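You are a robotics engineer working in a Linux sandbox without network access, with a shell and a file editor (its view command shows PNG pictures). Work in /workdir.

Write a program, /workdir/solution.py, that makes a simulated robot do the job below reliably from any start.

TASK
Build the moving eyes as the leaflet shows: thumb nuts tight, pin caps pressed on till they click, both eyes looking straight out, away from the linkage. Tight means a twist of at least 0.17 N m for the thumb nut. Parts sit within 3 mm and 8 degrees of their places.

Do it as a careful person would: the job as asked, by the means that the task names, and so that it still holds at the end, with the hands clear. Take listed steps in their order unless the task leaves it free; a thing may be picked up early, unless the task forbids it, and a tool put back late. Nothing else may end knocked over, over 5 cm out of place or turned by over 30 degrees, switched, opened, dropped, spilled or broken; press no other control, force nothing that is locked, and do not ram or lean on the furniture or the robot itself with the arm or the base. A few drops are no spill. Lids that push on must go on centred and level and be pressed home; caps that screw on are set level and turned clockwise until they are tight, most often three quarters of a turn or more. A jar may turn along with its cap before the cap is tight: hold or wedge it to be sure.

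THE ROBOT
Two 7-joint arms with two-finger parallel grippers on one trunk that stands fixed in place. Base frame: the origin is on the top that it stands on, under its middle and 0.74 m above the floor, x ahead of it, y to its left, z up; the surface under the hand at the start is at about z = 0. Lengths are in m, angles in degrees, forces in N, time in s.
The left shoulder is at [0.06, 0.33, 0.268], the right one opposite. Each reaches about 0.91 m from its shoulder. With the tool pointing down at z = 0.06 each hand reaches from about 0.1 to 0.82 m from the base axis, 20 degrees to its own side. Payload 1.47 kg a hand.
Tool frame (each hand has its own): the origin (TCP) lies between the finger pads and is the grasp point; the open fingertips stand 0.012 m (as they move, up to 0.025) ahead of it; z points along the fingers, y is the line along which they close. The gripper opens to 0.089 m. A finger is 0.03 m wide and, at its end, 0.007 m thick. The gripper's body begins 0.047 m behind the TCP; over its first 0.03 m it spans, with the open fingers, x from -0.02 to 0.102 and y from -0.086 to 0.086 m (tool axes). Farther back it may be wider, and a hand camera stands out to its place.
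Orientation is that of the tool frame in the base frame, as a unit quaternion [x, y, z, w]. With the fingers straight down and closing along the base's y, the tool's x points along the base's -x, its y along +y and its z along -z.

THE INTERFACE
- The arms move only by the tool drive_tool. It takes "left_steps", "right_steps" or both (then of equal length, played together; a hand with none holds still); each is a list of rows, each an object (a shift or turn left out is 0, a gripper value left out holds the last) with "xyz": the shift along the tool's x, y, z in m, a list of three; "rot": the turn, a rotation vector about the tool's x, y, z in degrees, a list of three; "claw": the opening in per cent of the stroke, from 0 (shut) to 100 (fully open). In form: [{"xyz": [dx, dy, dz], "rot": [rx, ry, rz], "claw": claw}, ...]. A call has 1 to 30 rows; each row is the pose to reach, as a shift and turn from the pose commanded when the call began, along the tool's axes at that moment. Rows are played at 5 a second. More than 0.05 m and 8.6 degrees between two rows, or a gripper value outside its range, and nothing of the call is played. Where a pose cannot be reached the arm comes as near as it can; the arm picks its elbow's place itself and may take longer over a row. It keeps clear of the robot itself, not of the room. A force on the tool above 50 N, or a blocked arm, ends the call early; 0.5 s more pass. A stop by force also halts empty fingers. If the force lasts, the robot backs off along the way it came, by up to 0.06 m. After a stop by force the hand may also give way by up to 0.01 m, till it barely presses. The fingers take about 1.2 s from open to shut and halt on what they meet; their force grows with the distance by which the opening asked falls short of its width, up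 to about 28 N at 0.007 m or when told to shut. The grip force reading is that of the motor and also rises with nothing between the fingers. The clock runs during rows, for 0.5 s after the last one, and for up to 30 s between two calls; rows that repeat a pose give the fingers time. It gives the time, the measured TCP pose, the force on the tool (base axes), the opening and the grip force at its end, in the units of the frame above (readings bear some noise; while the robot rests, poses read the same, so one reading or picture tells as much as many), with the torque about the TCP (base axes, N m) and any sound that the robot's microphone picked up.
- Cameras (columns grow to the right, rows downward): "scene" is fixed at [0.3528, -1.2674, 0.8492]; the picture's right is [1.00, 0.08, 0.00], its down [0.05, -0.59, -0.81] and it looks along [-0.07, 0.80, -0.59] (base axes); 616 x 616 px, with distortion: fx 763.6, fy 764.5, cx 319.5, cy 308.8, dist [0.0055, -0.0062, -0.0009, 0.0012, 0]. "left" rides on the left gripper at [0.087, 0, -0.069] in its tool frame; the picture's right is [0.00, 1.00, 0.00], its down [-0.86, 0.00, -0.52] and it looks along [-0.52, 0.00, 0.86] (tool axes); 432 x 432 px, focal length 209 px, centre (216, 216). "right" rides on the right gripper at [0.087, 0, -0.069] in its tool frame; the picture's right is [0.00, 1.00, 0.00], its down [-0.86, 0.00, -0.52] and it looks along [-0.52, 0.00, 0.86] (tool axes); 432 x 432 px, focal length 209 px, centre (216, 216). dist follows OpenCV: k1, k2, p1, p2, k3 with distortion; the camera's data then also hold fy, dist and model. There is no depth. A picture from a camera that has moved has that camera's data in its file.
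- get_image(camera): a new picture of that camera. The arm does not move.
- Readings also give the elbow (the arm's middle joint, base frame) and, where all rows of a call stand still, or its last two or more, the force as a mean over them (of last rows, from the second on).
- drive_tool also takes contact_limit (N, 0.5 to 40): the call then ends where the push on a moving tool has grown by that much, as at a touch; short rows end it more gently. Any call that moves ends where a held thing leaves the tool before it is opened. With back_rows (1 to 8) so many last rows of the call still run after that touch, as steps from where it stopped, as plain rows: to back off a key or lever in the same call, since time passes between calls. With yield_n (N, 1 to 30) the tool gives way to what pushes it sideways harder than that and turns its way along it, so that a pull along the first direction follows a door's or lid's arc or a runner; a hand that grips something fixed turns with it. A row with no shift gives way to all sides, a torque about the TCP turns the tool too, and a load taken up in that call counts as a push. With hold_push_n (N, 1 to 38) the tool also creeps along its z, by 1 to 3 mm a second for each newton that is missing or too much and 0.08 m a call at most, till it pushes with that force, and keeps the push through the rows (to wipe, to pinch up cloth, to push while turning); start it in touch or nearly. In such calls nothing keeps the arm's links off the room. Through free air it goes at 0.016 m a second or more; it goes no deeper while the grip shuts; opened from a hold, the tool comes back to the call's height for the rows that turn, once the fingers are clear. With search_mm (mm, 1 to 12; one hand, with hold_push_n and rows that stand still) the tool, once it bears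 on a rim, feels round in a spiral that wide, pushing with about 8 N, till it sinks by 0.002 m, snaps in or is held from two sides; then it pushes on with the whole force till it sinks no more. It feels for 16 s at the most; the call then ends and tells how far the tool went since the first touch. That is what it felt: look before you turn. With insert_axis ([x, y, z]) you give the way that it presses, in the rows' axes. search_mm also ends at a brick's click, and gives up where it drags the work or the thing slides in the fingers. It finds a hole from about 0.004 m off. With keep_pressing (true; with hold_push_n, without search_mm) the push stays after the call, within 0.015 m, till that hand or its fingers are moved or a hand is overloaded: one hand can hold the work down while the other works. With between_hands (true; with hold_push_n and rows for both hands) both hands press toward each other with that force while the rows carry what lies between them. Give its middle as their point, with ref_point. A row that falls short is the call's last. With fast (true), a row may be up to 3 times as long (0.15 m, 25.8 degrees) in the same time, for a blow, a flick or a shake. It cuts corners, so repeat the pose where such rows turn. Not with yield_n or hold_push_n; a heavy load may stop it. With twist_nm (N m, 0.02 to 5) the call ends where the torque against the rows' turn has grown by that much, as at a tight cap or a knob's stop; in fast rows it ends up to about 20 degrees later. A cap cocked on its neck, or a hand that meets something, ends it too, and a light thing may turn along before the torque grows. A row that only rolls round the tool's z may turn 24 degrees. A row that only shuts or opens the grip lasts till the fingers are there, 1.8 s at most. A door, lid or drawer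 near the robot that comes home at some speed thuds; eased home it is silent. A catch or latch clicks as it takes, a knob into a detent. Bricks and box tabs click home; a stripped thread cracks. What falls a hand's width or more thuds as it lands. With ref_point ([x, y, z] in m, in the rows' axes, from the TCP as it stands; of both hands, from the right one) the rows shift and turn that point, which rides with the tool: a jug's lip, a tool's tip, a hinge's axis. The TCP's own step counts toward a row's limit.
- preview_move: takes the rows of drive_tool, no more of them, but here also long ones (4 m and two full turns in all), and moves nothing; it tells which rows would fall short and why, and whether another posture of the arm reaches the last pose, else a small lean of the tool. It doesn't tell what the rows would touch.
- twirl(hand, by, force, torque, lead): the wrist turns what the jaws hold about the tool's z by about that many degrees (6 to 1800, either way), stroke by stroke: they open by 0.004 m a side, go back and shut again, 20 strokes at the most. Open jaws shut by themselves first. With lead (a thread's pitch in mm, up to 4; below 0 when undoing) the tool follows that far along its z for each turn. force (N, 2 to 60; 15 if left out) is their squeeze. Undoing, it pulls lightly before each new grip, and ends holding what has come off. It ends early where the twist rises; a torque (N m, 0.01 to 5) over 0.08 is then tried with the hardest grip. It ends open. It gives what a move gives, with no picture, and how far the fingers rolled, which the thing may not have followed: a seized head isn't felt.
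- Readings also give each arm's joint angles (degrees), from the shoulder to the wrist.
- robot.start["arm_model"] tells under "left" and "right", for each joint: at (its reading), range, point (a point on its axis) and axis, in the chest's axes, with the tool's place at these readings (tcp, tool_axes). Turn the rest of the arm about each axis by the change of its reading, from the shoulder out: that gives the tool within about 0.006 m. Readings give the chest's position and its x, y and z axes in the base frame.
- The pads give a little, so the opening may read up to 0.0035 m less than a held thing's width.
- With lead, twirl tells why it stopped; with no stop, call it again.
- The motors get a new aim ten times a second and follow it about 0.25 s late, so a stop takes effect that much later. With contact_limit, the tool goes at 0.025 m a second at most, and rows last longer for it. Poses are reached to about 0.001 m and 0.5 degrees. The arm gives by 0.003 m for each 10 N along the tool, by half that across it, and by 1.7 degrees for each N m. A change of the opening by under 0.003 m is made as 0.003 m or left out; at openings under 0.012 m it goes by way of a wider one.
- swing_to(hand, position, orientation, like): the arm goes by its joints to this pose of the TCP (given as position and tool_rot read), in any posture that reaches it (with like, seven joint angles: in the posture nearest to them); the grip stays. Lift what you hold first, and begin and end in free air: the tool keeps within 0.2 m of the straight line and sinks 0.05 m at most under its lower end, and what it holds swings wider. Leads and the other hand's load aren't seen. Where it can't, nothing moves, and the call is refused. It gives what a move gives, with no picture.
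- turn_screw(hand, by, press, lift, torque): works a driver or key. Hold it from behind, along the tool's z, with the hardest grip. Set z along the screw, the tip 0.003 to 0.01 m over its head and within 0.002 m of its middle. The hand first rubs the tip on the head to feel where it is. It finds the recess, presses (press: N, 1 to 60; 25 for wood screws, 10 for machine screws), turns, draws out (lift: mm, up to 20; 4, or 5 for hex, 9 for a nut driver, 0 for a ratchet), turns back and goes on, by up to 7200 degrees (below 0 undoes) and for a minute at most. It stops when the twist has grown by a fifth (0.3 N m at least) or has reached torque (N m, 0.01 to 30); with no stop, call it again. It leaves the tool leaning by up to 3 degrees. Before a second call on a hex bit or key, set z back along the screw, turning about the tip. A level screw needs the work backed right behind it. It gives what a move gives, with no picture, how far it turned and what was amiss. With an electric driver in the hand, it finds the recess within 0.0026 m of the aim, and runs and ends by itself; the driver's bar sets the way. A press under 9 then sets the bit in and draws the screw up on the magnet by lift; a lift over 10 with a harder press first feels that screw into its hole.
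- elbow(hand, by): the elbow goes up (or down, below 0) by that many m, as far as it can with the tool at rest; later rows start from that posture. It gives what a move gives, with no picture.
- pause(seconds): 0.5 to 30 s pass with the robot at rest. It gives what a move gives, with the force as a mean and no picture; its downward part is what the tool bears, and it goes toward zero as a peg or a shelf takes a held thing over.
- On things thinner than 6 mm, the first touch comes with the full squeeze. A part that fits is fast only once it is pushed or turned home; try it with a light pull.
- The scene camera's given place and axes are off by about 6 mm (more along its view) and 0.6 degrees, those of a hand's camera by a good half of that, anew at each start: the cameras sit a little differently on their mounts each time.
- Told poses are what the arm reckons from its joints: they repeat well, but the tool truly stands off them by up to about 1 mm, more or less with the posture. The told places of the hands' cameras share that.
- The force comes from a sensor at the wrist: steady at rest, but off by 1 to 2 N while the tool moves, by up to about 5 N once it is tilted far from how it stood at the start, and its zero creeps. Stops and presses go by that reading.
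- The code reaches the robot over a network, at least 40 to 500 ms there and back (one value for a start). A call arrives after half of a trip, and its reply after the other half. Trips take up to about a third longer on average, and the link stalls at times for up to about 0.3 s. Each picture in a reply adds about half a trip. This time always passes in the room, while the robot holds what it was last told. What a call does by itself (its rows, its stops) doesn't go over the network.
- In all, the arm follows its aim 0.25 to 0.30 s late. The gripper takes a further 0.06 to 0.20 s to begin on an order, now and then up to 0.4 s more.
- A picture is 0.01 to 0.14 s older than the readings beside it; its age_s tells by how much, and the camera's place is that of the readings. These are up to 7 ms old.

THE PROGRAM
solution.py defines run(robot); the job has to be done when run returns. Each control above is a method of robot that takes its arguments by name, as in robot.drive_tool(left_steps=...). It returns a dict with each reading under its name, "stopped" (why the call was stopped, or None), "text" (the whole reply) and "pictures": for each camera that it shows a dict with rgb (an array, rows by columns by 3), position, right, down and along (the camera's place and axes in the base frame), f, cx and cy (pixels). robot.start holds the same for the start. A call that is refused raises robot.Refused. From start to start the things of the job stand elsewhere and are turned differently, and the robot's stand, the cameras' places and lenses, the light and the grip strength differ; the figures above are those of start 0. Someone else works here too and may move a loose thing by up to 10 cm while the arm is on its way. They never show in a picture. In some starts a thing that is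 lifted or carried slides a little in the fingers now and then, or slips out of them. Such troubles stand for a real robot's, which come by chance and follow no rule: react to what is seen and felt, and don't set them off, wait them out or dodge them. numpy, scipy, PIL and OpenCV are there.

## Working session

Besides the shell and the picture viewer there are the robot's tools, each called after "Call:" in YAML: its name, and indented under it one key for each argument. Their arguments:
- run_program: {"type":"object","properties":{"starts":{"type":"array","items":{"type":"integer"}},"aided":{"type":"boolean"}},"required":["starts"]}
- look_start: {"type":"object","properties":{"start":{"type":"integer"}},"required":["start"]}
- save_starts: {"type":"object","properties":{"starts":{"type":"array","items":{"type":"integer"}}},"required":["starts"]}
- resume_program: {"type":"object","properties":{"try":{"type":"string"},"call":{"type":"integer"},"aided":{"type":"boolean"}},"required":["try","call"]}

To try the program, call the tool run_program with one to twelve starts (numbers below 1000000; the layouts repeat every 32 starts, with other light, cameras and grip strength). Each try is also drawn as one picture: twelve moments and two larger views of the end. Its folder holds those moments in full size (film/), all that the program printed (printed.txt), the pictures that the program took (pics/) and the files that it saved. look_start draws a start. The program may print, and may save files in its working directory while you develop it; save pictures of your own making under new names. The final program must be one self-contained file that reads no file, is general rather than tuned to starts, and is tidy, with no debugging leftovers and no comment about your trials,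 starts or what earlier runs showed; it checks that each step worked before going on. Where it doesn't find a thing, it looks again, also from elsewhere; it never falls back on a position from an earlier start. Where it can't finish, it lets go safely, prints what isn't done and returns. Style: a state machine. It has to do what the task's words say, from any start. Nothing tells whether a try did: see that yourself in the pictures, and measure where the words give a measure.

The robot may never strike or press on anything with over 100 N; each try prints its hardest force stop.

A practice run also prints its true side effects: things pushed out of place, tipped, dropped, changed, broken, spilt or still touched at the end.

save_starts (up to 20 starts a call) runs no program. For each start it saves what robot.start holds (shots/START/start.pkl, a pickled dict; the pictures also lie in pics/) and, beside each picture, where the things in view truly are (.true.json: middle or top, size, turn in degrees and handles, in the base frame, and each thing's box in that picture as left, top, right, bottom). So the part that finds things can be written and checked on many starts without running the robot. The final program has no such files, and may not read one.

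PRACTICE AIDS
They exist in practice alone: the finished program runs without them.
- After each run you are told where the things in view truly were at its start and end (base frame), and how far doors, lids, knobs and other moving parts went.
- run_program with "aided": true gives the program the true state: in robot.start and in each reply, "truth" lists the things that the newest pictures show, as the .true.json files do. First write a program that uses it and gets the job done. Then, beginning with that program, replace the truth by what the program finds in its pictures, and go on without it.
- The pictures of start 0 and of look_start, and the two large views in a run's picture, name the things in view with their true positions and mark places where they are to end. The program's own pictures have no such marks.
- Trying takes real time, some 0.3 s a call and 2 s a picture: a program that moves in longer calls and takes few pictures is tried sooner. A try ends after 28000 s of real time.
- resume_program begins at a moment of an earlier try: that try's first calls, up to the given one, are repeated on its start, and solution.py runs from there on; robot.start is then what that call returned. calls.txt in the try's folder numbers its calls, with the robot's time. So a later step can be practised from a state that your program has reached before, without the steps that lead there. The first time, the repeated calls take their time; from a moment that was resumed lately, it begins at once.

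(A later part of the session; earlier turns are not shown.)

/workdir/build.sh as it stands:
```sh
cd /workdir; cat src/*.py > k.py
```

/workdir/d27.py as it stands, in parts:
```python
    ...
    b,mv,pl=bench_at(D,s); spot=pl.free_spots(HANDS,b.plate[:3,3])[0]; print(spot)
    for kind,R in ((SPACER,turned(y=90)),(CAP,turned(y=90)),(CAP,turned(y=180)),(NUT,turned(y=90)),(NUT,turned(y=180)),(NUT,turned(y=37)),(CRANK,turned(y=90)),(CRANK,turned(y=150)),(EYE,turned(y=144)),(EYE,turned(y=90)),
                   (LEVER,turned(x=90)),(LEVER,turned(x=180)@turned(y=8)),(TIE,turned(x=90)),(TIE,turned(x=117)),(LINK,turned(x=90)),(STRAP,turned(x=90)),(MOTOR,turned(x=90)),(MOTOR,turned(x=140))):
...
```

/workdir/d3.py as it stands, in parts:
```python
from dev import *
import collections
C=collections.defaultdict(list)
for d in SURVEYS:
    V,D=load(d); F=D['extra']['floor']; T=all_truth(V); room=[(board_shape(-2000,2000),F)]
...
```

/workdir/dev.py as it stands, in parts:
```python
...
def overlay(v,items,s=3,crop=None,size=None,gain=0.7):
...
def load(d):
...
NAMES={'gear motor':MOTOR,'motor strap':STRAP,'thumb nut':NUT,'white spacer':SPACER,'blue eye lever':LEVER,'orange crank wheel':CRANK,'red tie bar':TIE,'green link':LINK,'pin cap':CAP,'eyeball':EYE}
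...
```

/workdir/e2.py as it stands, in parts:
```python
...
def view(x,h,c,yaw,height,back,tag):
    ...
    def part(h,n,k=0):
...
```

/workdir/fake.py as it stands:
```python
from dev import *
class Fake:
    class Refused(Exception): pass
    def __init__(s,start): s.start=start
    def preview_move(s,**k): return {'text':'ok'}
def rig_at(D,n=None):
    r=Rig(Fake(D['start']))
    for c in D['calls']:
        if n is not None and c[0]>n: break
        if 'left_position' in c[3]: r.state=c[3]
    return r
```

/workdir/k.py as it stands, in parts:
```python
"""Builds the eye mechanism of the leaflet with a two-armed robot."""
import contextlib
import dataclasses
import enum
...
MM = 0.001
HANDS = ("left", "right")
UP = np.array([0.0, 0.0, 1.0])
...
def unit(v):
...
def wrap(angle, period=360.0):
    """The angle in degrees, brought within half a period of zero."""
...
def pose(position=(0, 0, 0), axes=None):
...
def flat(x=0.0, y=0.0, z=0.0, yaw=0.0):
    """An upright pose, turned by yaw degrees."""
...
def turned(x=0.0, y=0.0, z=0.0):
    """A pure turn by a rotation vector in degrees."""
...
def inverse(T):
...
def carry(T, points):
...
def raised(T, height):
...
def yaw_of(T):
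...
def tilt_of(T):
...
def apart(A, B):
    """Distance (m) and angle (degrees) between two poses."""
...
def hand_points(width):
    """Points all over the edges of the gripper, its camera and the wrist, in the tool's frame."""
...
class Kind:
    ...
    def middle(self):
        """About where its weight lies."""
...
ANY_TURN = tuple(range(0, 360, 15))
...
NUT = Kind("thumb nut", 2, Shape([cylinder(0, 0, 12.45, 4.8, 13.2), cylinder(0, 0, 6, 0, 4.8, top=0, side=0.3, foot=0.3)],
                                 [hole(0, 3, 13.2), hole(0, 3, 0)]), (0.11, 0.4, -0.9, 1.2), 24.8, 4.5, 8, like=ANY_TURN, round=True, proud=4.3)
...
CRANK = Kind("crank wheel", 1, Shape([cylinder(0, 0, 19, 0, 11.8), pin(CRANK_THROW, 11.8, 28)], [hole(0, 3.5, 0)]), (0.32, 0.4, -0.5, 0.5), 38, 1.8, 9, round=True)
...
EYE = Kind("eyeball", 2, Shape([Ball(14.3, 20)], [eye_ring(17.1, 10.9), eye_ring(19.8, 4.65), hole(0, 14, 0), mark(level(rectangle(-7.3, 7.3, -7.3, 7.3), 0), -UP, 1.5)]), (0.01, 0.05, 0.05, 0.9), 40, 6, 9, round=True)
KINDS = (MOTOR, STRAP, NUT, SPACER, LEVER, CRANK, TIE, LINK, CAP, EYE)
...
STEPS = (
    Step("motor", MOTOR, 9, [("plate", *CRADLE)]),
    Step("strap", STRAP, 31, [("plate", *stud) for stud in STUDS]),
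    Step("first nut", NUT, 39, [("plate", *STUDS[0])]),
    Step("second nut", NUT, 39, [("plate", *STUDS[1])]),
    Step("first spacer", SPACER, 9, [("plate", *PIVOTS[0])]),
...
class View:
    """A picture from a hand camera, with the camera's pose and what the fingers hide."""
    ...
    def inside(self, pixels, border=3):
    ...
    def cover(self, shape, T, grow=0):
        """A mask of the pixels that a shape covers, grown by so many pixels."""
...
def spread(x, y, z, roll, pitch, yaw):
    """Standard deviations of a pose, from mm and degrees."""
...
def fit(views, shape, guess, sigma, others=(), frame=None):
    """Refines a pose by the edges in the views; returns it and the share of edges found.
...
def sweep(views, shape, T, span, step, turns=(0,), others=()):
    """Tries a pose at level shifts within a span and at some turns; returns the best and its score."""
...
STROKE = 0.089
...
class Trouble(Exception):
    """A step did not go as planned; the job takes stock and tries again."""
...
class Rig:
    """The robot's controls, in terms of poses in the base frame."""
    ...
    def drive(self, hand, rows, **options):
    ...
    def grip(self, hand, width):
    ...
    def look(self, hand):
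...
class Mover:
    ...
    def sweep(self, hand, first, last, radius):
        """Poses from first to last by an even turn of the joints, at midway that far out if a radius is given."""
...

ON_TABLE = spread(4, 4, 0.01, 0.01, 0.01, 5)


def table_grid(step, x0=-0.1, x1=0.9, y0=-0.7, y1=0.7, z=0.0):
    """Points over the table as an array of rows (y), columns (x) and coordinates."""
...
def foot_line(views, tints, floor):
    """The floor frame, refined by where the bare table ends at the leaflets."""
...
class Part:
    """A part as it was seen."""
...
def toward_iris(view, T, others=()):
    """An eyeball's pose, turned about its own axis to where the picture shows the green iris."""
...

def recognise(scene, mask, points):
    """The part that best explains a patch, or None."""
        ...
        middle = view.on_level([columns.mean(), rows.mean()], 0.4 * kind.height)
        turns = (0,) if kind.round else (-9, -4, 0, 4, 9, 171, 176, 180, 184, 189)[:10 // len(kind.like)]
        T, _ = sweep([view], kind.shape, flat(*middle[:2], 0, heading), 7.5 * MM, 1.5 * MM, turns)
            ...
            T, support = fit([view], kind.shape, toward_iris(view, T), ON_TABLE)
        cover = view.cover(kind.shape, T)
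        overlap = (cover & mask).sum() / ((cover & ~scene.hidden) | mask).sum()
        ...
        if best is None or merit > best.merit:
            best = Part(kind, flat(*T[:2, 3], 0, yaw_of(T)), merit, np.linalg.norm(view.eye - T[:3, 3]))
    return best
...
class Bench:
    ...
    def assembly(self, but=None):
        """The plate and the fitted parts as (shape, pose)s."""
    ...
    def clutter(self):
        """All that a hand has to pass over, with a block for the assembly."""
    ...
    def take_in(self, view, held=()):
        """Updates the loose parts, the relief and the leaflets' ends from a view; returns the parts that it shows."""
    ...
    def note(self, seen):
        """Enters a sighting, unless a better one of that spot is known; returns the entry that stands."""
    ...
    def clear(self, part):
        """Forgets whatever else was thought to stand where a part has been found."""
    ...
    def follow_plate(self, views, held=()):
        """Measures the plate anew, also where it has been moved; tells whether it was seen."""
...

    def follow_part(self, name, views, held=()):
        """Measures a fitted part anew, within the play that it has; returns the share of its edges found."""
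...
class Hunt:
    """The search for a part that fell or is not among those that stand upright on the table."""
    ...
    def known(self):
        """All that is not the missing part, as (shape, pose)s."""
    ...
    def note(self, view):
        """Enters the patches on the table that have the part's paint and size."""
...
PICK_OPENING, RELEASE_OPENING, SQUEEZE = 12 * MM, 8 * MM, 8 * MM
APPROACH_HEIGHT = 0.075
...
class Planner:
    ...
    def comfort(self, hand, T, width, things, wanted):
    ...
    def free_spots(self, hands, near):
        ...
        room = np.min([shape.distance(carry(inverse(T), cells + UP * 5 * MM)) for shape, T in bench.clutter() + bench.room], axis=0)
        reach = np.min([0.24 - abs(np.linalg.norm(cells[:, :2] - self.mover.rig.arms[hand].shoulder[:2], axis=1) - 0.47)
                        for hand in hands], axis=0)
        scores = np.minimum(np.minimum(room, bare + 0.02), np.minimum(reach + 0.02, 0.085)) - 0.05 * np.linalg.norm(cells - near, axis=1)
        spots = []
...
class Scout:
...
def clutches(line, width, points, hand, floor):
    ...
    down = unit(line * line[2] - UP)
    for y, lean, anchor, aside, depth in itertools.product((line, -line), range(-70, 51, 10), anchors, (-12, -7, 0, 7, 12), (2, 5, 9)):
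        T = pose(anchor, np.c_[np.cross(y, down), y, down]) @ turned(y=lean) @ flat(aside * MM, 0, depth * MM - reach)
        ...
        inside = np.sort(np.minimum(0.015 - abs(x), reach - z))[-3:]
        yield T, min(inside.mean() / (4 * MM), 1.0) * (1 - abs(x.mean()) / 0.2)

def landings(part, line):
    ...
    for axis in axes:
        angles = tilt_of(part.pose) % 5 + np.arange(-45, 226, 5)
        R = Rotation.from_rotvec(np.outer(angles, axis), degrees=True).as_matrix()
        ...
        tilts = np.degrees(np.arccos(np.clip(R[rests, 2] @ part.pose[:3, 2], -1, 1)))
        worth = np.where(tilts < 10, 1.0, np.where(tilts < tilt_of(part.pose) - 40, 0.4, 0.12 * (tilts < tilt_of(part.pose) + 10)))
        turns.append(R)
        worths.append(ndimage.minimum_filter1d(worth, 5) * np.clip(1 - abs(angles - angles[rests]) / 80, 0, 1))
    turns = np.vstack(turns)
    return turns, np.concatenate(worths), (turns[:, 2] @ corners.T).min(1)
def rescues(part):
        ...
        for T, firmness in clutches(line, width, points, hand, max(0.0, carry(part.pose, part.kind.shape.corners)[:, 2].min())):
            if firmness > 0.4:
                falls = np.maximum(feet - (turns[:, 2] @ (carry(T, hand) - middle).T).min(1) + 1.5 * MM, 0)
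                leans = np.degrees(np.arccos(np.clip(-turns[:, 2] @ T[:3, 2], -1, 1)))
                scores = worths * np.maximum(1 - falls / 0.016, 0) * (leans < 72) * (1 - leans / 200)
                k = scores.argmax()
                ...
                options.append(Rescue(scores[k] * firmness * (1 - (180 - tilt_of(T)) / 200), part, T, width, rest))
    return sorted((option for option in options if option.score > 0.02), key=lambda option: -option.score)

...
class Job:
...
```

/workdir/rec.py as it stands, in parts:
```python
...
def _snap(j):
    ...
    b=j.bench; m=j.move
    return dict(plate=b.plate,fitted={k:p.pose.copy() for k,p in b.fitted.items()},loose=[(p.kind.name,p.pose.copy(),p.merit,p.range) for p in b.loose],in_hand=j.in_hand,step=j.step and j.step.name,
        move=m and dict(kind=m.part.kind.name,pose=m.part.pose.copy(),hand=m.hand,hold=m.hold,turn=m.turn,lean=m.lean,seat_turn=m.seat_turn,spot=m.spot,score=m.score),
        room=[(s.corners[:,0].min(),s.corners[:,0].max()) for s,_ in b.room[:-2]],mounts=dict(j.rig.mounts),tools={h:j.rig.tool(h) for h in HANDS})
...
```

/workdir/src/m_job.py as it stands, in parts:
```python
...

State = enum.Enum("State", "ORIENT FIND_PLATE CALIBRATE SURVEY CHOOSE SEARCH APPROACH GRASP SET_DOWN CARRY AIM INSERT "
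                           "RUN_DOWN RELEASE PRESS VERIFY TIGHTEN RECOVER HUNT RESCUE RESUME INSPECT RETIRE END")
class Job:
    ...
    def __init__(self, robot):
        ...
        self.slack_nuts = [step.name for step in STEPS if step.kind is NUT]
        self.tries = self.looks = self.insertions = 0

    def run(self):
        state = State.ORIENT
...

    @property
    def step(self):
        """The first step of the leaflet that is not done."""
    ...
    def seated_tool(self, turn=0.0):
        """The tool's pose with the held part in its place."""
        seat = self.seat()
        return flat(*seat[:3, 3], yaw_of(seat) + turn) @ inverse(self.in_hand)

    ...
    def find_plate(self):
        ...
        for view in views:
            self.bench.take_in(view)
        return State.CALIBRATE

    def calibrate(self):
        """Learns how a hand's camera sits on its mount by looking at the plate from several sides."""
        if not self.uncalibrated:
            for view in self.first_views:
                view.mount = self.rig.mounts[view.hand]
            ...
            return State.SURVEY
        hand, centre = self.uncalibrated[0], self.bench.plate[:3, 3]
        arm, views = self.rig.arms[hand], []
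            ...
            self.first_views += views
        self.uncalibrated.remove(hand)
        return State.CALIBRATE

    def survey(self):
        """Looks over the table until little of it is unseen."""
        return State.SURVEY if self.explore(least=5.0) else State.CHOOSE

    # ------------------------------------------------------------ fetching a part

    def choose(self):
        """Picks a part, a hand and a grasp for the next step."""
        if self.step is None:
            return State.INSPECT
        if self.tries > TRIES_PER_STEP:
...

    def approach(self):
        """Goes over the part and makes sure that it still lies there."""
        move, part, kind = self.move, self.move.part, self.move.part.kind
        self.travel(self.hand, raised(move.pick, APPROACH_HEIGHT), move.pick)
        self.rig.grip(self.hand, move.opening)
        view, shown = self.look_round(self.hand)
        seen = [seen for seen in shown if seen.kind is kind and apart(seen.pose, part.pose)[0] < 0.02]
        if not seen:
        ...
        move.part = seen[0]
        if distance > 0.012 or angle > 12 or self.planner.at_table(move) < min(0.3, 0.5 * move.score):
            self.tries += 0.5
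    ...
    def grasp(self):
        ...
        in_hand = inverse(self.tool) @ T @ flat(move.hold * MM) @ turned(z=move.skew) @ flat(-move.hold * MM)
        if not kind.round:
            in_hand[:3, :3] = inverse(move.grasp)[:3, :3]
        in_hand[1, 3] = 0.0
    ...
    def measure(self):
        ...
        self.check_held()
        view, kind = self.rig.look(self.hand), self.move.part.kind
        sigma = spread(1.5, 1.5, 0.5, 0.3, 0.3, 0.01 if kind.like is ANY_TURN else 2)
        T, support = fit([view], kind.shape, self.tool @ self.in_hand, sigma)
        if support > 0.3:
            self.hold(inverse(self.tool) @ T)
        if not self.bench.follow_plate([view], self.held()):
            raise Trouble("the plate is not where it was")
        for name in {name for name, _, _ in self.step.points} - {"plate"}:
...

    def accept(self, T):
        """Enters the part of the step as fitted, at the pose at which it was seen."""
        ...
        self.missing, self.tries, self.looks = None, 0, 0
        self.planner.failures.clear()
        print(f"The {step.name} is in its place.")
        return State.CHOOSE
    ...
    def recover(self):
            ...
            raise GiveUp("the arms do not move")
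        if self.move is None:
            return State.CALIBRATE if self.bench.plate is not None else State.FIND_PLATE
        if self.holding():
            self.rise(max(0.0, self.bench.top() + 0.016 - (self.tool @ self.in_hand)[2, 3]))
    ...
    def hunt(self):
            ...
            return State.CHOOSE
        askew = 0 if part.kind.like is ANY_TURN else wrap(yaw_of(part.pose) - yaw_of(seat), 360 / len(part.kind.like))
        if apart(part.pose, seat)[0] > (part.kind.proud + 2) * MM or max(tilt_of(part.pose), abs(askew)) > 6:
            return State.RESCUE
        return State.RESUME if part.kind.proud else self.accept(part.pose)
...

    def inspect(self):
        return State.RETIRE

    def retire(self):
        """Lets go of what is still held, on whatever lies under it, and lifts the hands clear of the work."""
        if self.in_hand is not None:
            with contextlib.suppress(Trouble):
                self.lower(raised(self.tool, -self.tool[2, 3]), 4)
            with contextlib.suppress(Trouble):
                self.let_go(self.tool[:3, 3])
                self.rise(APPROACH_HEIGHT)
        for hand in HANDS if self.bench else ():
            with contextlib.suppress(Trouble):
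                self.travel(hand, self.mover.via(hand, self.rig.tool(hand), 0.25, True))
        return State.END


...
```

View /workdir/tmp/a.png

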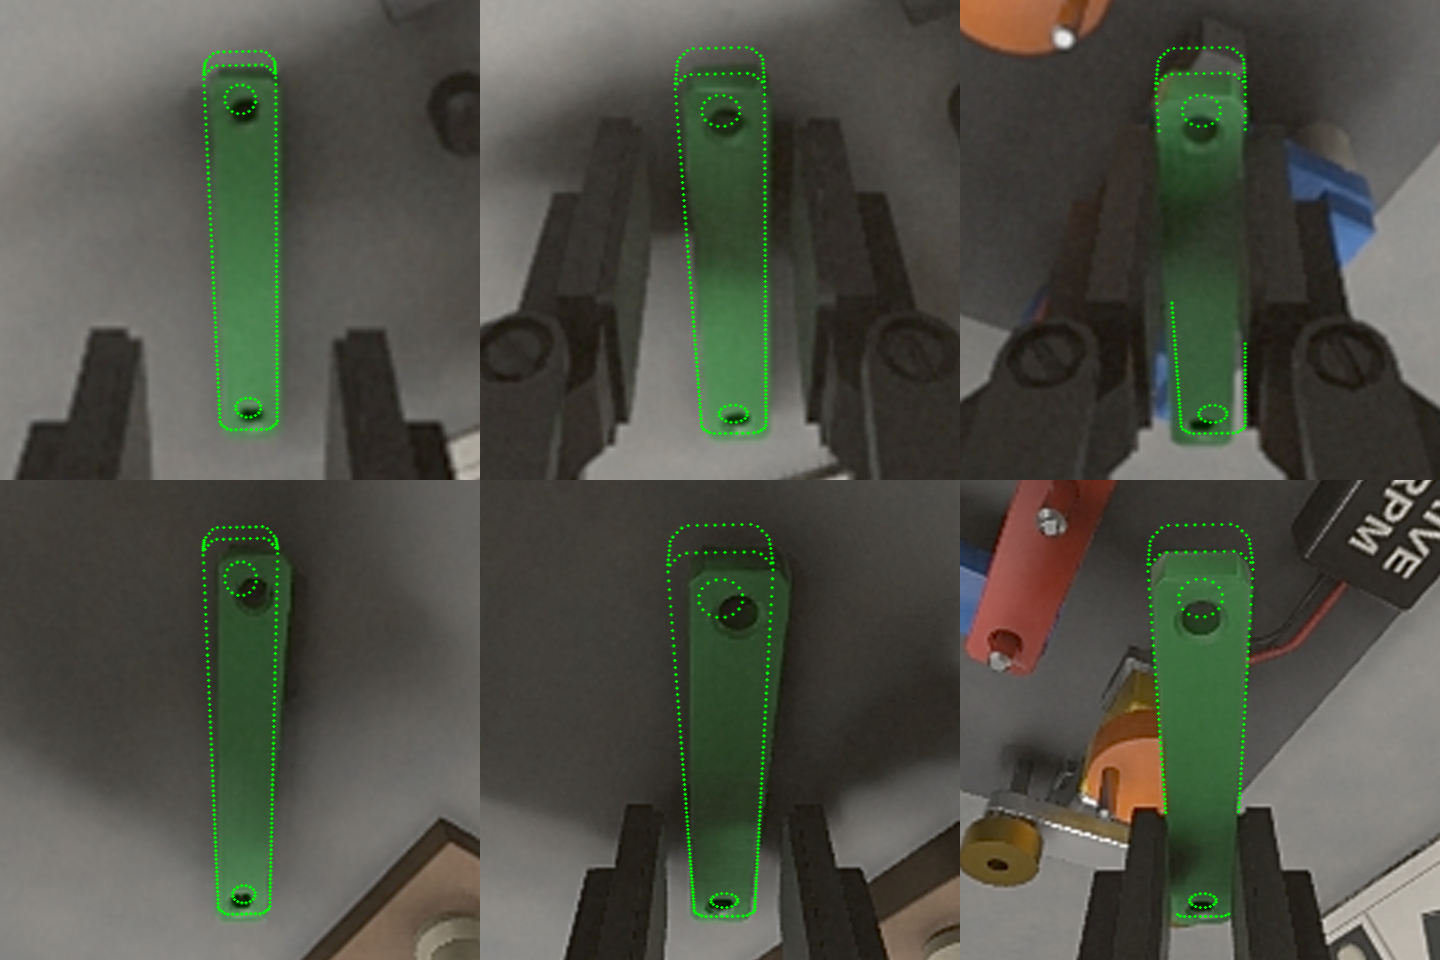

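```bash
cd /workdir; cat > d29.py <<'E'
from dev import *
import sys,glob
np.set_printoptions(precision=1,suppress=True)
KN={k.name:k for k in KINDS}
ims=[]
for a in sys.argv[1:]:
    r,idx=a.split(':'); idx=map(int,idx.split(','))
    D=pickle.load(open('runs/'+r+'/log.pkl','rb')); W=D['views']
    for i in idx:
        e=W[i]; s=e['before']; v=View(e['pic'],e['hand'],e['tool'],e['mount'],e['width'],e['robot']); k=KN[s['move']['kind']]
        G=s['move']['pose'] if s['in_hand'] is None else e['tool']@s['in_hand']
        t=min([t for t in e['truth'] or [] if NAMES.get(t['name']) is k],key=lambda t:np.linalg.norm(t['centre']-G[:3,3]),default=None)
        T0,s0=fit([v],k.shape,G,ON_TABLE)
        T,sc=sweep([v],k.shape,G,7*MM,MM,(0,) if k.round else (-4,-2,0,2,4)); T,s1=fit([v],k.shape,T,spread(2,2,.01,.01,.01,0.01 if k.like is ANY_TURN else 3))
        print(r,i,e['tag'],t and carry(inverse(G),t['centre'])*1e3,t and carry(inverse(T0),t['centre'])*1e3,f'{s0:.2f}',t and carry(inverse(T),t['centre'])*1e3,f'{sc:.2f} {s1:.2f}')
        ims.append(overlay(v,[(k.shape,T)],crop='auto',size=240))
ims+=[ims[0]*0]*(-len(ims)%6)
cv2.imwrite('tmp/a.png',np.vstack([np.hstack(ims[i:i+6]) for i in range(0,len(ims),6)]))
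E
python3 d29.py 021_start11:22,128,129 021_start8:27,30,41,113,120,121 021_start7:117,118 021_start10:34,35 021_start17:81,82 021_start4:33
```

```text
021_start11 22 0:approach [-3.   6.6 17. ] [-1.   6.5 17. ] 0.40 [-1.   1.1 17. ] 0.65 0.77
021_start11 128 10:approach [3.4 2.5 4. ] [0.4 1.6 4. ] 0.84 [0.5 1.6 4. ] 0.74 0.84
021_start11 129 10:grasp [3.4 2.5 4. ] [5.1 1.6 4. ] 0.68 [0.9 1.6 4. ] 0.71 0.82
021_start8 27 1:approach [4.2 1.7 4. ] [2.5 0.3 4. ] 0.58 [0.1 0.2 4. ] 0.61 0.71
021_start8 30 1:approach [1.4 1.4 4. ] [ 0.1 -0.1  4. ] 0.64 [ 0.1 -0.   4. ] 0.57 0.65
021_start8 41 2:approach [1.3 4.8 7. ] [1.4 5.6 7. ] 0.22 [-0.8 -0.1  7. ] 0.75 0.86
021_start8 113 9:grasp [ 0. -3. 12.] [-0.2 -4.3 12. ] 0.27 [-0.2 -0.3 12. ] 0.79 0.83
021_start8 120 10:approach [-4.7 -1.2  4. ] [-1.9 -0.2  4. ] 0.81 [-1.8 -0.3  4. ] 0.75 0.83
021_start8 121 10:grasp [-4.7 -1.2  4. ] [-5.4  0.1  4. ] 0.39 [-2.1 -0.4  4. ] 0.75 0.82
021_start7 117 12:approach [131.4 193.6  52. ] [133.6 196.3  52. ] 0.72 [133.5 196.6  52. ] 0.64 0.73
021_start7 118 12:grasp [131.4 193.6  52. ] [133.2 193.6  52. ] 0.23 [133.9 197.3  52. ] 0.36 0.64
021_start10 34 2:approach [ 0.3 -3.9  7. ] [-0.  -0.3  7. ] 0.60 [0.4 0.2 7. ] 0.68 0.65
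021_start10 35 2:grasp [ 0.3 -3.9  7. ] [ 2.2 -5.8  7. ] 0.27 [0.1 0.1 7. ] 0.70 0.77
021_start17 81 4:approach [4.4 2.4 9. ] [5.4 2.9 9. ] 0.28 [ 0.1 -0.5  9. ] 0.72 0.59
021_start17 82 4:grasp [4.4 2.4 9. ] [5.  3.3 9. ] 0.28 [-0.3 -0.   9. ] 0.61 0.56
021_start4 33 2:approach [-0.6 -4.1  7. ] [-2.1 -3.8  7. ] 0.38 [-0.2 -0.1  7. ] 0.69 0.76
```

View /workdir/tmp/a.png

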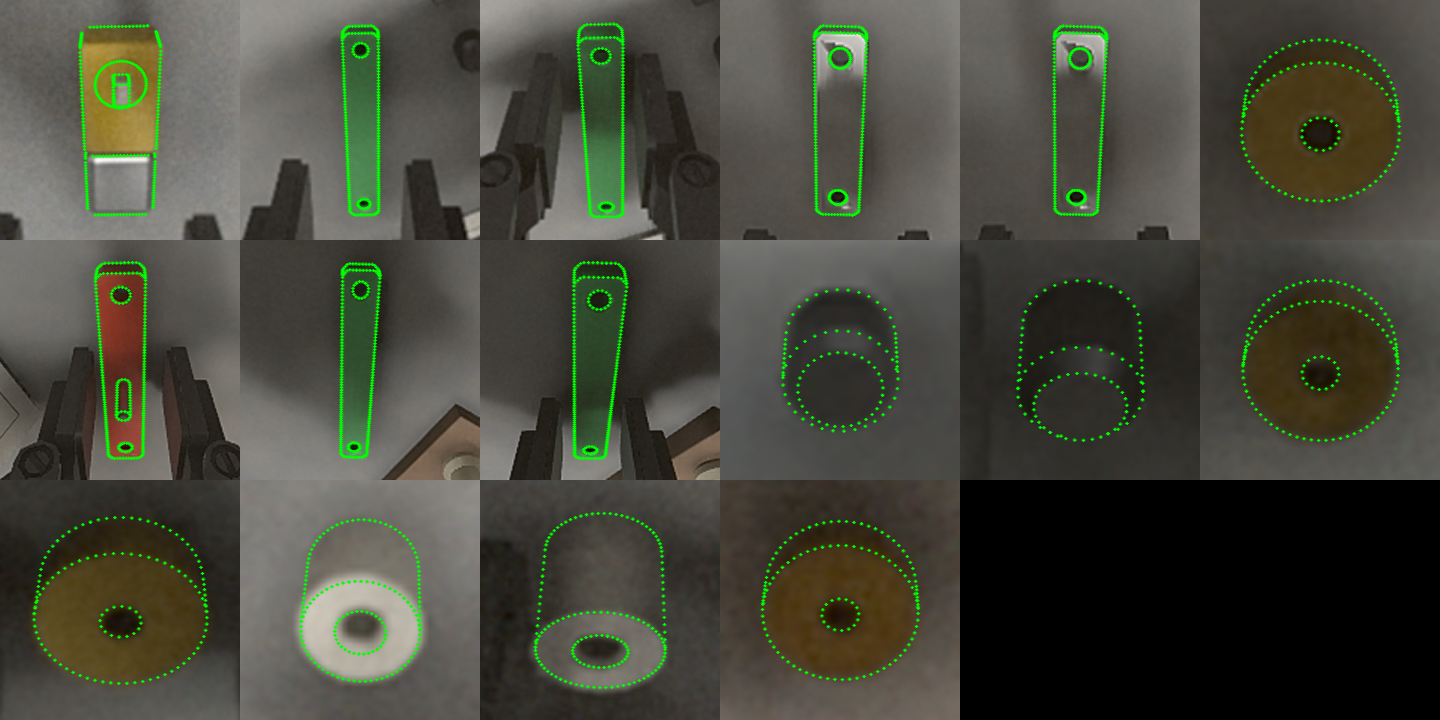

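```bash
cd /workdir; python3 - <<'E'
from pm import *
# --- seek
sub('j_table','''def recognise(scene, mask, points):''','''def seek(view, kind, guess, others=(), turns=(-4, -2, 0, 2, 4)):
    """Finds an upright part within some millimetres of a guess; returns its pose and the share of its edges found."""
    sigma = spread(2, 2, 0.01, 0.01, 0.01, 0.01 if kind.like is ANY_TURN else 5)
    step = np.clip(np.linalg.norm(view.eye - guess[:3, 3]) / 150, MM, 1.5 * MM)
    T, _ = sweep([view], kind.shape, guess, 7.5 * MM, step, (0,) if kind.round else turns, others)
    T, support = fit([view], kind.shape, T, sigma, others)
    if kind is CRANK:
        T, support = fit([view], kind.shape, sweep([view], kind.shape, T, MM, 0.5 * MM, range(0, 360, 8), others)[0], sigma, others)
    elif kind is EYE:
        T, support = fit([view], kind.shape, toward_iris(view, T, others), sigma, others)
    return flat(*T[:2, 3], guess[2, 3], yaw_of(T)), support


def recognise(scene, mask, points):''')
between('j_table','        turns = (0,) if kind.round else (-9','        cover = view.cover(kind.shape, T)','''        turns = (-9, -4, 0, 4, 9, 171, 176, 180, 184, 189)[:10 // len(kind.like)]
        T, support = seek(view, kind, flat(*middle[:2], 0, heading), turns=turns)
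''')
sub('j_table','Part(kind, flat(*T[:2, 3], 0, yaw_of(T)), merit,','Part(kind, T, merit,')
sub('i_find','''ON_TABLE = spread(4, 4, 0.01, 0.01, 0.01, 5)


''','')
E
grep -n ON_TABLE src/*; sh build.sh; cat > d30.py <<'E'
from d27 import *
for kind,R in ((NUT,turned(y=180)),(EYE,turned(y=144))):
    T=flat(0.4,0,-carry(R,kind.shape.corners)[:,2].min(),40)@R; part=Part(kind,T)
    for line,width,points in list(pinches(part))[:1]:
        turns,worths,feet=landings(part,line); print(line,width,len(points)); print(worths[:55].round(2))
        hand=hand_points(round((width + RELEASE_OPENING) / MM)); hand=hand[ConvexHull(hand).vertices]
        best={}
        for U,f in clutches(line,width,points,hand,0):
            l=round(math.degrees(math.asin(U[2,0]))); best[l]=max(best.get(l,-9),round(f,2))
        print(best)
    for o in rescues(part)[:3]: print(o.score,tilt_of(o.rest),180-tilt_of(o.pick))
E
python3 d30.py
```

```text
src/m_job.py:298:            T, support = fit([view], kind.shape, part.pose, ON_TABLE, self.bench.assembly())
[ 0.643 -0.766 -0.   ] 0.024800000000000003 4
[0.05 0.06 0.07 0.08 0.08 0.09 0.1  0.1  0.11 0.12 0.11 0.1  0.1  0.09 0.08 0.08 0.07 0.06 0.05 0.04 0.04 0.03 0.02 0.09 0.1  0.35 0.38 0.4  0.38 0.35 0.32 0.05 0.08 0.25 0.31 0.38 0.44 0.5  0.56
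 0.62 0.69 0.75 0.81 0.88 0.94 1.   0.94 0.88 0.81 0.75 0.69 0.62 0.56 0.5  0.44]
{-70: np.float64(-8.86), -60: np.float64(-5.82), -50: np.float64(-2.8), -40: np.float64(0.48), -30: np.float64(0.46), -20: np.float64(0.53), -10: np.float64(0.59), 0: np.float64(0.92), 10: np.float64(0.59), 20: np.float64(0.53), 30: np.float64(0.46), 40: np.float64(0.48), 50: np.float64(0.37)}
0.11072692307692314 180.0 0.0
0.11072692307692314 180.0 0.0
0.11072692307692314 180.0 0.0
[ 0.643 -0.766 -0.   ] 0.04 1
[0.   0.   0.   0.   0.   0.   0.   0.   0.   0.11 0.1  0.1  0.12 0.11 0.1  0.1  0.09 0.08 0.08 0.07 0.06 0.05 0.04 0.04 0.03 0.02 0.02 0.01 0.   0.   0.07 0.08 0.69 0.75 0.81 0.88 0.94 1.   0.94
 0.88 0.81 0.75 0.69 0.25 0.22 0.18 0.2  0.22 0.25 0.28 0.3  0.32 0.35 0.38 0.4 ]
{-70: np.float64(-7.46), -60: np.float64(-4.02), -50: np.float64(-0.7), -40: np.float64(1.0), -30: np.float64(1.0), -20: np.float64(1.0), -10: np.float64(1.0), 0: np.float64(1.0), 10: np.float64(1.0), 20: np.float64(1.0), 30: np.float64(1.0), 40: np.float64(1.0), 50: np.float64(1.0)}
0.11025000000000001 140.0 0.0
0.11025000000000001 140.0 0.0
0.11025000000000001 140.0 0.0
```

```bash
cd /workdir; python3 - <<'E'
from pm import *
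sub('la_rescue','range(-70, 51, 10)','range(-50, 71, 10)')
sub('la_rescue','0.4, 0.12 * (tilts','0.5, 0.06 * (tilts')
sub('la_rescue','''yield T, min(inside.mean() / (4 * MM), 1.0) * (1 - abs(x.mean()) / 0.2)''','''yield T, np.clip(inside.mean() / (4 * MM), 0, 1) ** 0.5 * (1 - abs(x.mean()) / 0.2)''')
sub('la_rescue','if firmness > 0.4:','if firmness > 0.6:')
sub('l_plan','''        reach = np.min([0.24 - abs(np.linalg.norm(cells[:, :2] - self.mover.rig.arms[hand].shoulder[:2], axis=1) - 0.47)
                        for hand in hands], axis=0)
''','''        radii = {hand: np.linalg.norm(cells[:, :2] - arm.shoulder[:2], axis=1) for hand, arm in self.mover.rig.arms.items()}
        reach = np.min([0.22 - abs(radii[hand] - 0.48) for hand in hands] + [radii[hand] - 0.2 for hand in HANDS] + [cells[:, 0] - 0.1], axis=0)
''')
E
sh build.sh; python3 d27.py
```

```text
[ 0.14 -0.03  0.  ]
spacer 90 score 0.46 left w18 lean 40->30 tilt->20 fall 0.2 com [ 4.387  0.    25.485] 5s
pin cap 90 score 0.26 right w14 lean 0->65 tilt->25 fall 0.3 com [-10.52    0.     20.147] 5s
pin cap 180 score 0.33 right w14 lean 10->40 tilt->130 fall 0.0 com [-6.829 -0.    24.114] 2s
thumb nut 90 score 0.42 left w25 lean 40->20 tilt->30 fall 0.4 com [ 2.453  0.    22.198] 8s
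thumb nut 180 score 0.08 right w25 lean 40->40 tilt->100 fall 8.5 com [12.955  0.    23.146] 2s
thumb nut 37 score 0.81 left w25 lean 20->17 tilt->0 fall 0.0 com [-3.006  0.    22.753] 1s
crank wheel 90 score 0.49 right w38 lean 40->40 tilt->10 fall 0.0 com [-7.868 -0.    21.262] 1s
crank wheel 150 score 0.36 left w38 lean 30->30 tilt->90 fall -0.0 com [ 0.958  0.    20.112] 1s
eyeball 144 score 0.06 left w40 lean 0->4 tilt->140 fall 0.0 com [ 1.699  0.    21.439] 0s
eyeball 90 score 0.46 right w40 lean 40->45 tilt->5 fall 0.6 com [ 2.215  0.    17.242] 3s
eye lever 90 score 0.40 right w63 lean 30->40 tilt->20 fall -0.0 com [ 5.614 -2.527 22.805] 9s
eye lever 172 score 0.34 left w18 lean 40->32 tilt->100 fall 0.0 com [-0.66  -0.    20.445] 1s
tie bar 90 score 0.18 left w8 lean 0->45 tilt->45 fall 6.6 com [-8.     0.257 21.827] 0s
tie bar 117 score 0.22 left w8 lean 29->46 tilt->45 fall 3.5 com [-7.465  0.257 30.367] 0s
link 90 score 0.20 left w8 lean 0->45 tilt->45 fall 6.6 com [-0.    -0.    22.827] 0s
motor strap 90 score 0.36 right w78 lean 30->55 tilt->5 fall 0.0 com [-8.521  0.    19.411] 11s
gear motor 90 score 0.41 right w76 lean 30->45 tilt->15 fall -0.0 com [ 8.768  0.802 22.12 ] 28s
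gear motor 140 score 0.34 left w76 lean 30->20 tilt->90 fall 0.0 com [-0.07   0.802 13.229] 1s
```

```bash
cd /workdir; python3 - <<'E'
from pm import *
sub('la_rescue','tilt_of(part.pose) % 5 + np.arange(-45, 226, 5)','tilt_of(part.pose) % 3 + np.arange(-30, 151, 3)')
sub('la_rescue','''        worths.append(ndimage.minimum_filter1d(worth, 5) * np.clip(1 - abs(angles - angles[rests]) / 80, 0, 1))
''','''        worth = np.mean([ndimage.minimum_filter1d(worth, size) for size in (3, 3, 5, 7, 9)], axis=0)
        worths.append(worth * np.clip(1 - abs(angles - angles[rests]) / 100, 0, 1))
''')
sub('la_rescue','range(-50, 71, 10)','(-42, *range(-30, 71, 10))')
sub('la_rescue','(leans < 72)','(leans < 75)')
E
sh build.sh; python3 d27.py
```

```text
[ 0.14 -0.03  0.  ]
spacer 90 score 0.48 left w18 lean 30->30 tilt->30 fall -0.0 com [ 2.957  0.    24.401] 7s
pin cap 90 score 0.27 left w14 lean 40->14 tilt->36 fall 0.3 com [-9.553  0.    23.887] 6s
pin cap 180 score 0.32 right w14 lean 10->41 tilt->129 fall 0.1 com [-6.829 -0.    24.114] 2s
thumb nut 90 score 0.47 left w25 lean 20->40 tilt->30 fall -0.0 com [ 6.867  0.    21.795] 7s
thumb nut 180 score 0.07 left w25 lean 40->38 tilt->102 fall 7.7 com [-12.955   0.     23.146] 37s
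thumb nut 37 score 0.81 left w25 lean 20->17 tilt->0 fall 0.0 com [-3.006  0.    22.753] 0s
crank wheel 90 score 0.55 left w38 lean 42->33 tilt->15 fall 0.0 com [-1.846  0.    22.02 ] 1s
crank wheel 150 score 0.36 left w38 lean 30->30 tilt->90 fall -0.0 com [ 0.958  0.    20.112] 0s
eyeball 144 score 0.33 left w40 lean 30->24 tilt->90 fall 0.0 com [ 2.641  0.    20.276] 0s
eyeball 90 score 0.52 right w40 lean 42->42 tilt->6 fall 0.0 com [ 2.148 -0.    17.166] 1s
eye lever 90 score 0.44 right w63 lean 30->39 tilt->21 fall -0.0 com [ 0.141 -2.527 23.16 ] 4s
eye lever 172 score 0.34 left w18 lean 42->28 tilt->102 fall 0.0 com [-0.566  0.    24.403] 1s
tie bar 90 score 0.23 left w8 lean 0->42 tilt->48 fall 6.0 com [-8.     0.257 21.827] 0s
tie bar 117 score 0.28 left w8 lean 29->43 tilt->48 fall 2.7 com [-7.465  0.257 30.367] 0s
link 90 score 0.26 left w8 lean 0->42 tilt->48 fall 6.0 com [-0.    -0.    22.827] 0s
motor strap 90 score 0.43 right w78 lean 30->36 tilt->24 fall 0.0 com [ 3.039 -0.    16.246] 5s
gear motor 90 score 0.44 left w76 lean 30->36 tilt->24 fall -0.0 com [ 6.751  0.802 14.186] 30s
gear motor 140 score 0.34 left w76 lean 30->20 tilt->90 fall 0.0 com [-0.07   0.802 13.229] 1s
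```

```bash
cd /workdir; python3 - <<'E'
from pm import *
sub('la_rescue','np.where(tilts < tilt_of(part.pose) - 40, 0.5, 0.06 * (tilts < tilt_of(part.pose) + 10)))','np.where(gained > 40, 0.03 if part.kind is EYE else 0.5, 0.03 * (gained > -10)))')
sub('la_rescue','''        worth = np.where(tilts < 10''','''        gained = tilt_of(part.pose) - tilts
        worth = np.where(tilts < 10''')
sub('la_rescue','option.score > 0.02','option.score > 0.01')
E
sh build.sh; sed -i 's/for kind,R in ((SPACER/for kind,R in ((EYE,turned(y=144)),(EYE,turned(y=170)),(NUT,turned(y=180))) if len(sys.argv)>1 else ((SPACER/' d27.py; python3 d27.py 1
```

```text
[ 0.14 -0.03  0.  ]
eyeball 144 score 0.05 right w40 lean 43->70 tilt->36 fall 6.4 com [ 4.881 -0.636 22.085] 3s
eyeball 170 score 0.03 left w40 lean 0->4 tilt->166 fall 0.0 com [ 0.502 -0.    21.947] 1s
thumb nut 180 score 0.07 left w25 lean 40->38 tilt->102 fall 7.7 com [-12.955   0.     23.146] 20s
```

```bash
cd /workdir; python3 - <<'E'
from pm import *
sub('la_rescue','np.maximum(1 - falls / 0.016, 0)','np.exp(-falls / 0.014) * (falls < 0.025)')
sub('la_rescue','(3, 3, 5, 7, 9)','(3, 5, 7, 9)')
sub('la_rescue','abs(angles - angles[rests]) / 100','abs(angles - angles[rests]) / 80')
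sub('la_rescue','0.03 if part.kind is EYE else 0.5, 0.03 *','0.02 if part.kind is EYE else 0.5, 0.02 *')

# --- approach, grasp, measure, verify, inspect
between('m_job','        seen = [seen for seen in shown if seen.kind is kind and apart','        if distance > 0.012 or angle > 12 or self','''        seen = next((seen for seen in shown if seen.kind is kind and apart(seen.pose, part.pose)[0] < 0.02), part)
        distance, angle = self.sight(view, seen, 0.5)
''')
sub('m_job','''        move, part, kind = self.move, self.move.part, self.move.part.kind
        self.travel(self.hand, raised(move.pick, APPROACH_HEIGHT), move.pick)''','''        move, part, kind = self.move, self.move.part, self.move.part.kind
        self.travel(self.hand, raised(move.pick, APPROACH_HEIGHT), move.pick)''')
between('m_job','''        move, part, kind = self.move, self.move.part, self.move.part.kind
        goal = move.pick''','        if not kind.round:\n            in_hand','''        move, kind = self.move, self.move.part.kind
        self.rig.line(self.hand, raised(move.pick, kind.height + 0.012))
        self.close_in(move.pick)
        if self.sight(self.rig.look(self.hand), move.part, 0.4)[0] > 2.5 * MM:
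            self.close_in(move.pick)
        self.bench.loose.remove(move.part)
        self.squeeze()
        in_hand = inverse(self.tool) @ move.part.pose @ flat(move.hold * MM) @ turned(z=move.skew) @ flat(-move.hold * MM)
''')
sub('m_job','''    def approach(self):''','''    def sight(self, view, part, least):
        """Measures the part to be taken from near by; returns by what distance and angle it differs from the plan."""
        planned, kind = self.move.part.pose, part.kind
        T, support = seek(view, kind, part.pose, self.bench.assembly())
        if part not in self.bench.loose or support < least:
            self.bench.loose = [known for known in self.bench.loose if known is not part]
            self.scout.doubt(planned[:3, 3], 0.12)
            raise Trouble(f"the {kind.name} is not where it was")
        part.pose = flat(*T[:3, 3], yaw_of(planned) + kind.askew(T, planned))
        self.move.part = part
        return apart(part.pose, planned)

    def approach(self):''')
sub('d_models','''    @property
    def radius(self):''','''    def askew(self, T, wanted):
        """By how many degrees a part at pose T is turned from a wanted pose, in so far as that shows."""
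        return 0.0 if self.like is ANY_TURN else wrap(yaw_of(T) - yaw_of(wanted), 360 / len(self.like))

    @property
    def radius(self):''')
between('m_job','        view, kind = self.rig.look(self.hand), self.move.part.kind\n','        if support > 0.3:\n','''        view, kind = self.rig.look(self.hand), self.move.part.kind
        guess, spin = self.tool @ self.in_hand, 0.01 if kind.like is ANY_TURN else 2 if kind.round else 0.6
        T, support = fit([view], kind.shape, guess, spread(1.2, 0.6, 0.5, 0.3, 0.3, spin), frame=self.tool)
        slid = fit([view], kind.shape, guess, spread(2.5, 0.6, 2.5, 0.3, 4, spin), frame=self.tool)
        if slid[1] > 1.2 * support:
            T, support = slid
''')
between('m_job','        seat = self.seat()\n        sigma = spread(1.5, 1.5, 0.3','    def accept','''        T = self.bench.seen_in_place(step, [view])
        if T is None:
            raise Trouble(f"the {step.kind.name} is not seen in its place")
        return self.accept(T)

''')
sub('k_bench','''    def follow_part(self''','''    def seen_in_place(self, step, views):
        """The pose of a step's part if the views show it in its place, or else None."""
        kind, seat, others = step.kind, self.plate @ self.seat(step), self.assembly(but=step.name)
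        T, support = fit(views, kind.shape, seat, spread(1.5, 1.5, 0.3, 0.3, 0.3, 0.01 if kind.like is ANY_TURN else 4), others)
        if kind is EYE:
            view = max(views, key=lambda view: unit(carry(inverse(T), view.eye))[0])
            if abs(kind.askew(toward_iris(view, T, others), seat)) > 45 and unit(carry(inverse(T), view.eye))[0] > 0.2:
                return None
        return T if support > 0.3 and apart(T, seat)[0] < 2.8 * MM and abs(kind.askew(T, seat)) < 7 else None

    def uncovered(self):
        """The steps whose parts are fitted and not held down by another."""
        def covers(over, part):
            edges = carry(inverse(over.pose) @ raised(part.pose, 3 * MM), part.kind.shape.edges[:, :3])
            return over.pose[2, 3] > part.pose[2, 3] and over.kind.shape.distance(edges).min() < 0

        return [step for step in STEPS if step.name in self.fitted
                and not any(covers(over, self.fitted[step.name]) for over in self.fitted.values())]

    def follow_part(self''')
between('m_job','        askew = 0 if part.kind.like','            return State.RESCUE','''        if apart(part.pose, seat)[0] > (part.kind.proud + 2) * MM or max(tilt_of(part.pose), abs(part.kind.askew(part.pose, seat))) > 6:
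''')
between('m_job','    def inspect(self):','    def retire','''    def inspect(self):
        """Looks the assembly over from several sides; a part that is not in its place counts as missing."""
        self.inspections += 1
        views = self.look_at(self.bench.plate[:3, 3] + UP * 0.03)
        if not views or not self.bench.follow_plate(views):
            raise Trouble("the plate is not where it was")
        self.doubtful = False
        for step in self.bench.uncovered():
            if self.bench.seen_in_place(step, views) is None:
                print(f"The {step.name} is no longer seen in its place.")
                self.missing = Hunt(self.bench, step.kind, (self.bench.plate @ self.bench.fitted.pop(step.name).pose)[:3, 3])
                self.doubtful = True
                break
        return State.CHOOSE

''')
E
grep -n "def choose" -A22 src/m_job.py | head -30; grep -n "seat_turn" src/m_job.py
```

```text
265:    def choose(self):
266-        """Picks a part, a hand and a grasp for the next step."""
267-        if self.step is None:
268-            return State.INSPECT
269-        if self.tries > TRIES_PER_STEP:
270-            raise GiveUp(f"the {self.step.name} did not go in")
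271-        if self.slack_nuts and all(name in self.bench.fitted for name in self.slack_nuts) and self.step.kind is not NUT:
272-            return State.TIGHTEN
273-        if self.missing:
274-            return State.HUNT
275-        self.move = self.planner.choose(self.step)
276-        return State.APPROACH if self.move else State.SEARCH
277-
278-    def search(self):
279-        """Looks again from elsewhere for a part that is missing or seems out of reach."""
280-        self.looks += 1
281-        seen = [part for part in self.bench.loose if part.kind is self.step.kind]
282-        for part in seen:
283-            self.scout.doubt(part.pose[:3, 3], 0.08)
284-        if self.looks == LOOKS_PER_SEARCH // 2 and not seen:
285-            self.missing = Hunt(self.bench, self.step.kind, self.bench.plate[:3, 3])
286-        elif self.looks > LOOKS_PER_SEARCH or not self.explore():
287-            raise GiveUp(f"no {self.step.kind.name} was found within reach")
169:        return self.bench.plate @ self.bench.seat(self.step) @ turned(z=self.move.seat_turn)
```

```bash
cd /workdir; python3 - <<'E'
from pm import *
sub('a_base','import contextlib\n','import collections\nimport contextlib\n')
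between('m_job','''        if self.step is None:
            return State.INSPECT''','        self.move = self.planner.choose','''        if self.tries > TRIES_PER_STEP:
            raise GiveUp("too many tries have failed")
        if self.missing:
            return State.HUNT
        if self.doubtful:
            return State.INSPECT
        if self.step is None:
            return State.RETIRE
        if self.slack_nuts and all(name in self.bench.fitted for name in self.slack_nuts):
            if self.step.kind is not NUT:
                return State.TIGHTEN
''')
sub('m_job','''            if self.step.kind is not NUT:
                return State.TIGHTEN
''','''            return State.TIGHTEN
''')
sub('m_job','''        self.tries = self.looks = self.insertions = 0
''','''        self.tries = self.looks = self.insertions = 0
        self.doubtful, self.doubts = False, collections.Counter()
''')
between('m_job','        self.inspections += 1','    def retire','''        centre = self.bench.plate[:3, 3]
        views = self.look_at(centre + UP * 0.03)
        if not views or not self.bench.follow_plate(views):
            self.scout.doubt(centre, 0.2)
            self.tries += 3
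            return State.FIND_PLATE
        self.doubtful = False
        for step in self.bench.uncovered():
            if self.doubts[step] < 2 and self.bench.seen_in_place(step, views) is None:
                print(f"The {step.name} is no longer seen in its place.")
                self.doubts[step] += 1
                self.missing = Hunt(self.bench, step.kind, (self.bench.plate @ self.bench.fitted.pop(step.name).pose)[:3, 3])
                self.doubtful = True
                break
        return State.CHOOSE

''')
sub('m_job','''        self.planner.failures.clear()
''','''        self.doubtful |= self.step is None
        self.planner.failures.clear()
''')
sub('m_job','''            self.bench.take_in(view)
        return State.CALIBRATE
''','''            self.bench.take_in(view)
        return State.CALIBRATE if self.uncalibrated else State.CHOOSE
''')
between('m_job','        if not self.uncalibrated:\n','        hand, centre = self.uncalibrated[0]','')
sub('m_job','''        self.uncalibrated.remove(hand)
        return State.CALIBRATE
''','''        self.uncalibrated.remove(hand)
        return State.CALIBRATE if self.uncalibrated else State.REVIEW

    def review(self):
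        """Goes through the pictures taken so far once more, now that the cameras' mounts are known."""
        for view in self.first_views:
            view.mount = self.rig.mounts[view.hand]
        self.lay_out(foot_line(self.first_views, self.bench.tints, self.bench.floor), self.bench.plate)
        for view in self.first_views:
            self.bench.take_in(view)
            self.scout.note(view)
        return State.SURVEY
''')
sub('m_job','CALIBRATE SURVEY','CALIBRATE REVIEW SURVEY')
sub('m_job','''        if self.move is None:
            return State.CALIBRATE if self.bench.plate is not None else State.FIND_PLATE
''','''        if self.uncalibrated:
            return State.FIND_PLATE if self.bench.plate is None else State.CALIBRATE
        if self.move is None:
            return State.CHOOSE
        self.doubtful |= bool(self.bench.fitted) and (self.in_hand is not None or self.missing is not None)
''')
s=open('rec.py').read()
s=s.replace("hold=m.hold,turn=m.turn,lean=m.lean,seat_turn=m.seat_turn,","**{a:getattr(m,a,None) for a in ('hold','turn','lean','seat_turn')},pick=m.pick,")
s=s.replace("in_hand=j.in_hand,","in_hand=j.in_hand,missing=j.missing and (j.missing.kind.name,j.missing.origin,list(j.missing.examined),j.missing.found and (j.missing.found.pose,j.missing.found.merit)),")
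open('rec.py','w').write(s)
E
cat > drop.py <<'E'

# ---- drop hook
import random as _random
_follow=Rig.follow; _dropped=set(); _rng=[None]
def _dropping(self,hand,poses,rest=2):
    j=JOB[0]
    if _rng[0] is None: _rng[0]=_random.Random(int(self.robot.start['left_position'][0]*1e4)+SEED)
    rng=_rng[0]
    if TAG[0].endswith('carry') and j.in_hand is not None and hand==j.hand and j.step.name not in _dropped and len(poses)>4:
        _dropped.add(j.step.name)
        if rng.random()<DROP:
            k=rng.randint(3,min(len(poses),19)); part=poses[:k]; w=j.move.width
            if rng.random()<TIP:
                _follow(self,hand,part); T=self.tool(hand); U=raised(T,0.02)@turned(y=rng.choice([35,50]))
                if j.planner.comfort(hand,U,w,j.bench.clutter(),0.01)>0:
                    try: _follow(self,hand,between(T,U))
                    except NoWay: pass
                self.grip(hand,w+0.015); _follow(self,hand,between(self.tool(hand),T))
            else:
                rows=self.rows(hand,part+part[-1:]*2)
                for r in rows[max(k-4,0):]: r['claw']=100*(w+0.015)/STROKE
                self.drive(hand,rows)
            self.grip(hand,w-SQUEEZE)
            raise Trouble('DROPPED')
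    return _follow(self,hand,poses,rest)
Rig.follow=_dropping
DROP,TIP,SEED=0.5,0.6,0
E
sh mk.sh; sed -n '/def approach/,/def set_down/p' src/m_job.py
```

```text
    def approach(self):
        """Goes over the part and makes sure that it still lies there."""
        move, part, kind = self.move, self.move.part, self.move.part.kind
        self.travel(self.hand, raised(move.pick, APPROACH_HEIGHT), move.pick)
        self.rig.grip(self.hand, move.opening)
        view, shown = self.look_round(self.hand)
        seen = next((seen for seen in shown if seen.kind is kind and apart(seen.pose, part.pose)[0] < 0.02), part)
        distance, angle = self.sight(view, seen, 0.5)
        if distance > 0.012 or angle > 12 or self.planner.at_table(move) < min(0.3, 0.5 * move.score):
            self.tries += 0.5
            return State.CHOOSE
        return State.GRASP

    def grasp(self):
        """Goes down around the part, shuts the fingers and lifts it."""
        move, kind = self.move, self.move.part.kind
        self.rig.line(self.hand, raised(move.pick, kind.height + 0.012))
        self.close_in(move.pick)
        if self.sight(self.rig.look(self.hand), move.part, 0.4)[0] > 2.5 * MM:
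            self.close_in(move.pick)
        self.bench.loose.remove(move.part)
        self.squeeze()
        in_hand = inverse(self.tool) @ move.part.pose @ flat(move.hold * MM) @ turned(z=move.skew) @ flat(-move.hold * MM)
        if not kind.round:
            in_hand[:3, :3] = inverse(move.grasp)[:3, :3]
        in_hand[1, 3] = 0.0
        self.hold(in_hand)
        self.insertions = 0
        self.rise(0.03)
        return State.CARRY if move.spot is None else State.SET_DOWN

    def set_down(self):
```

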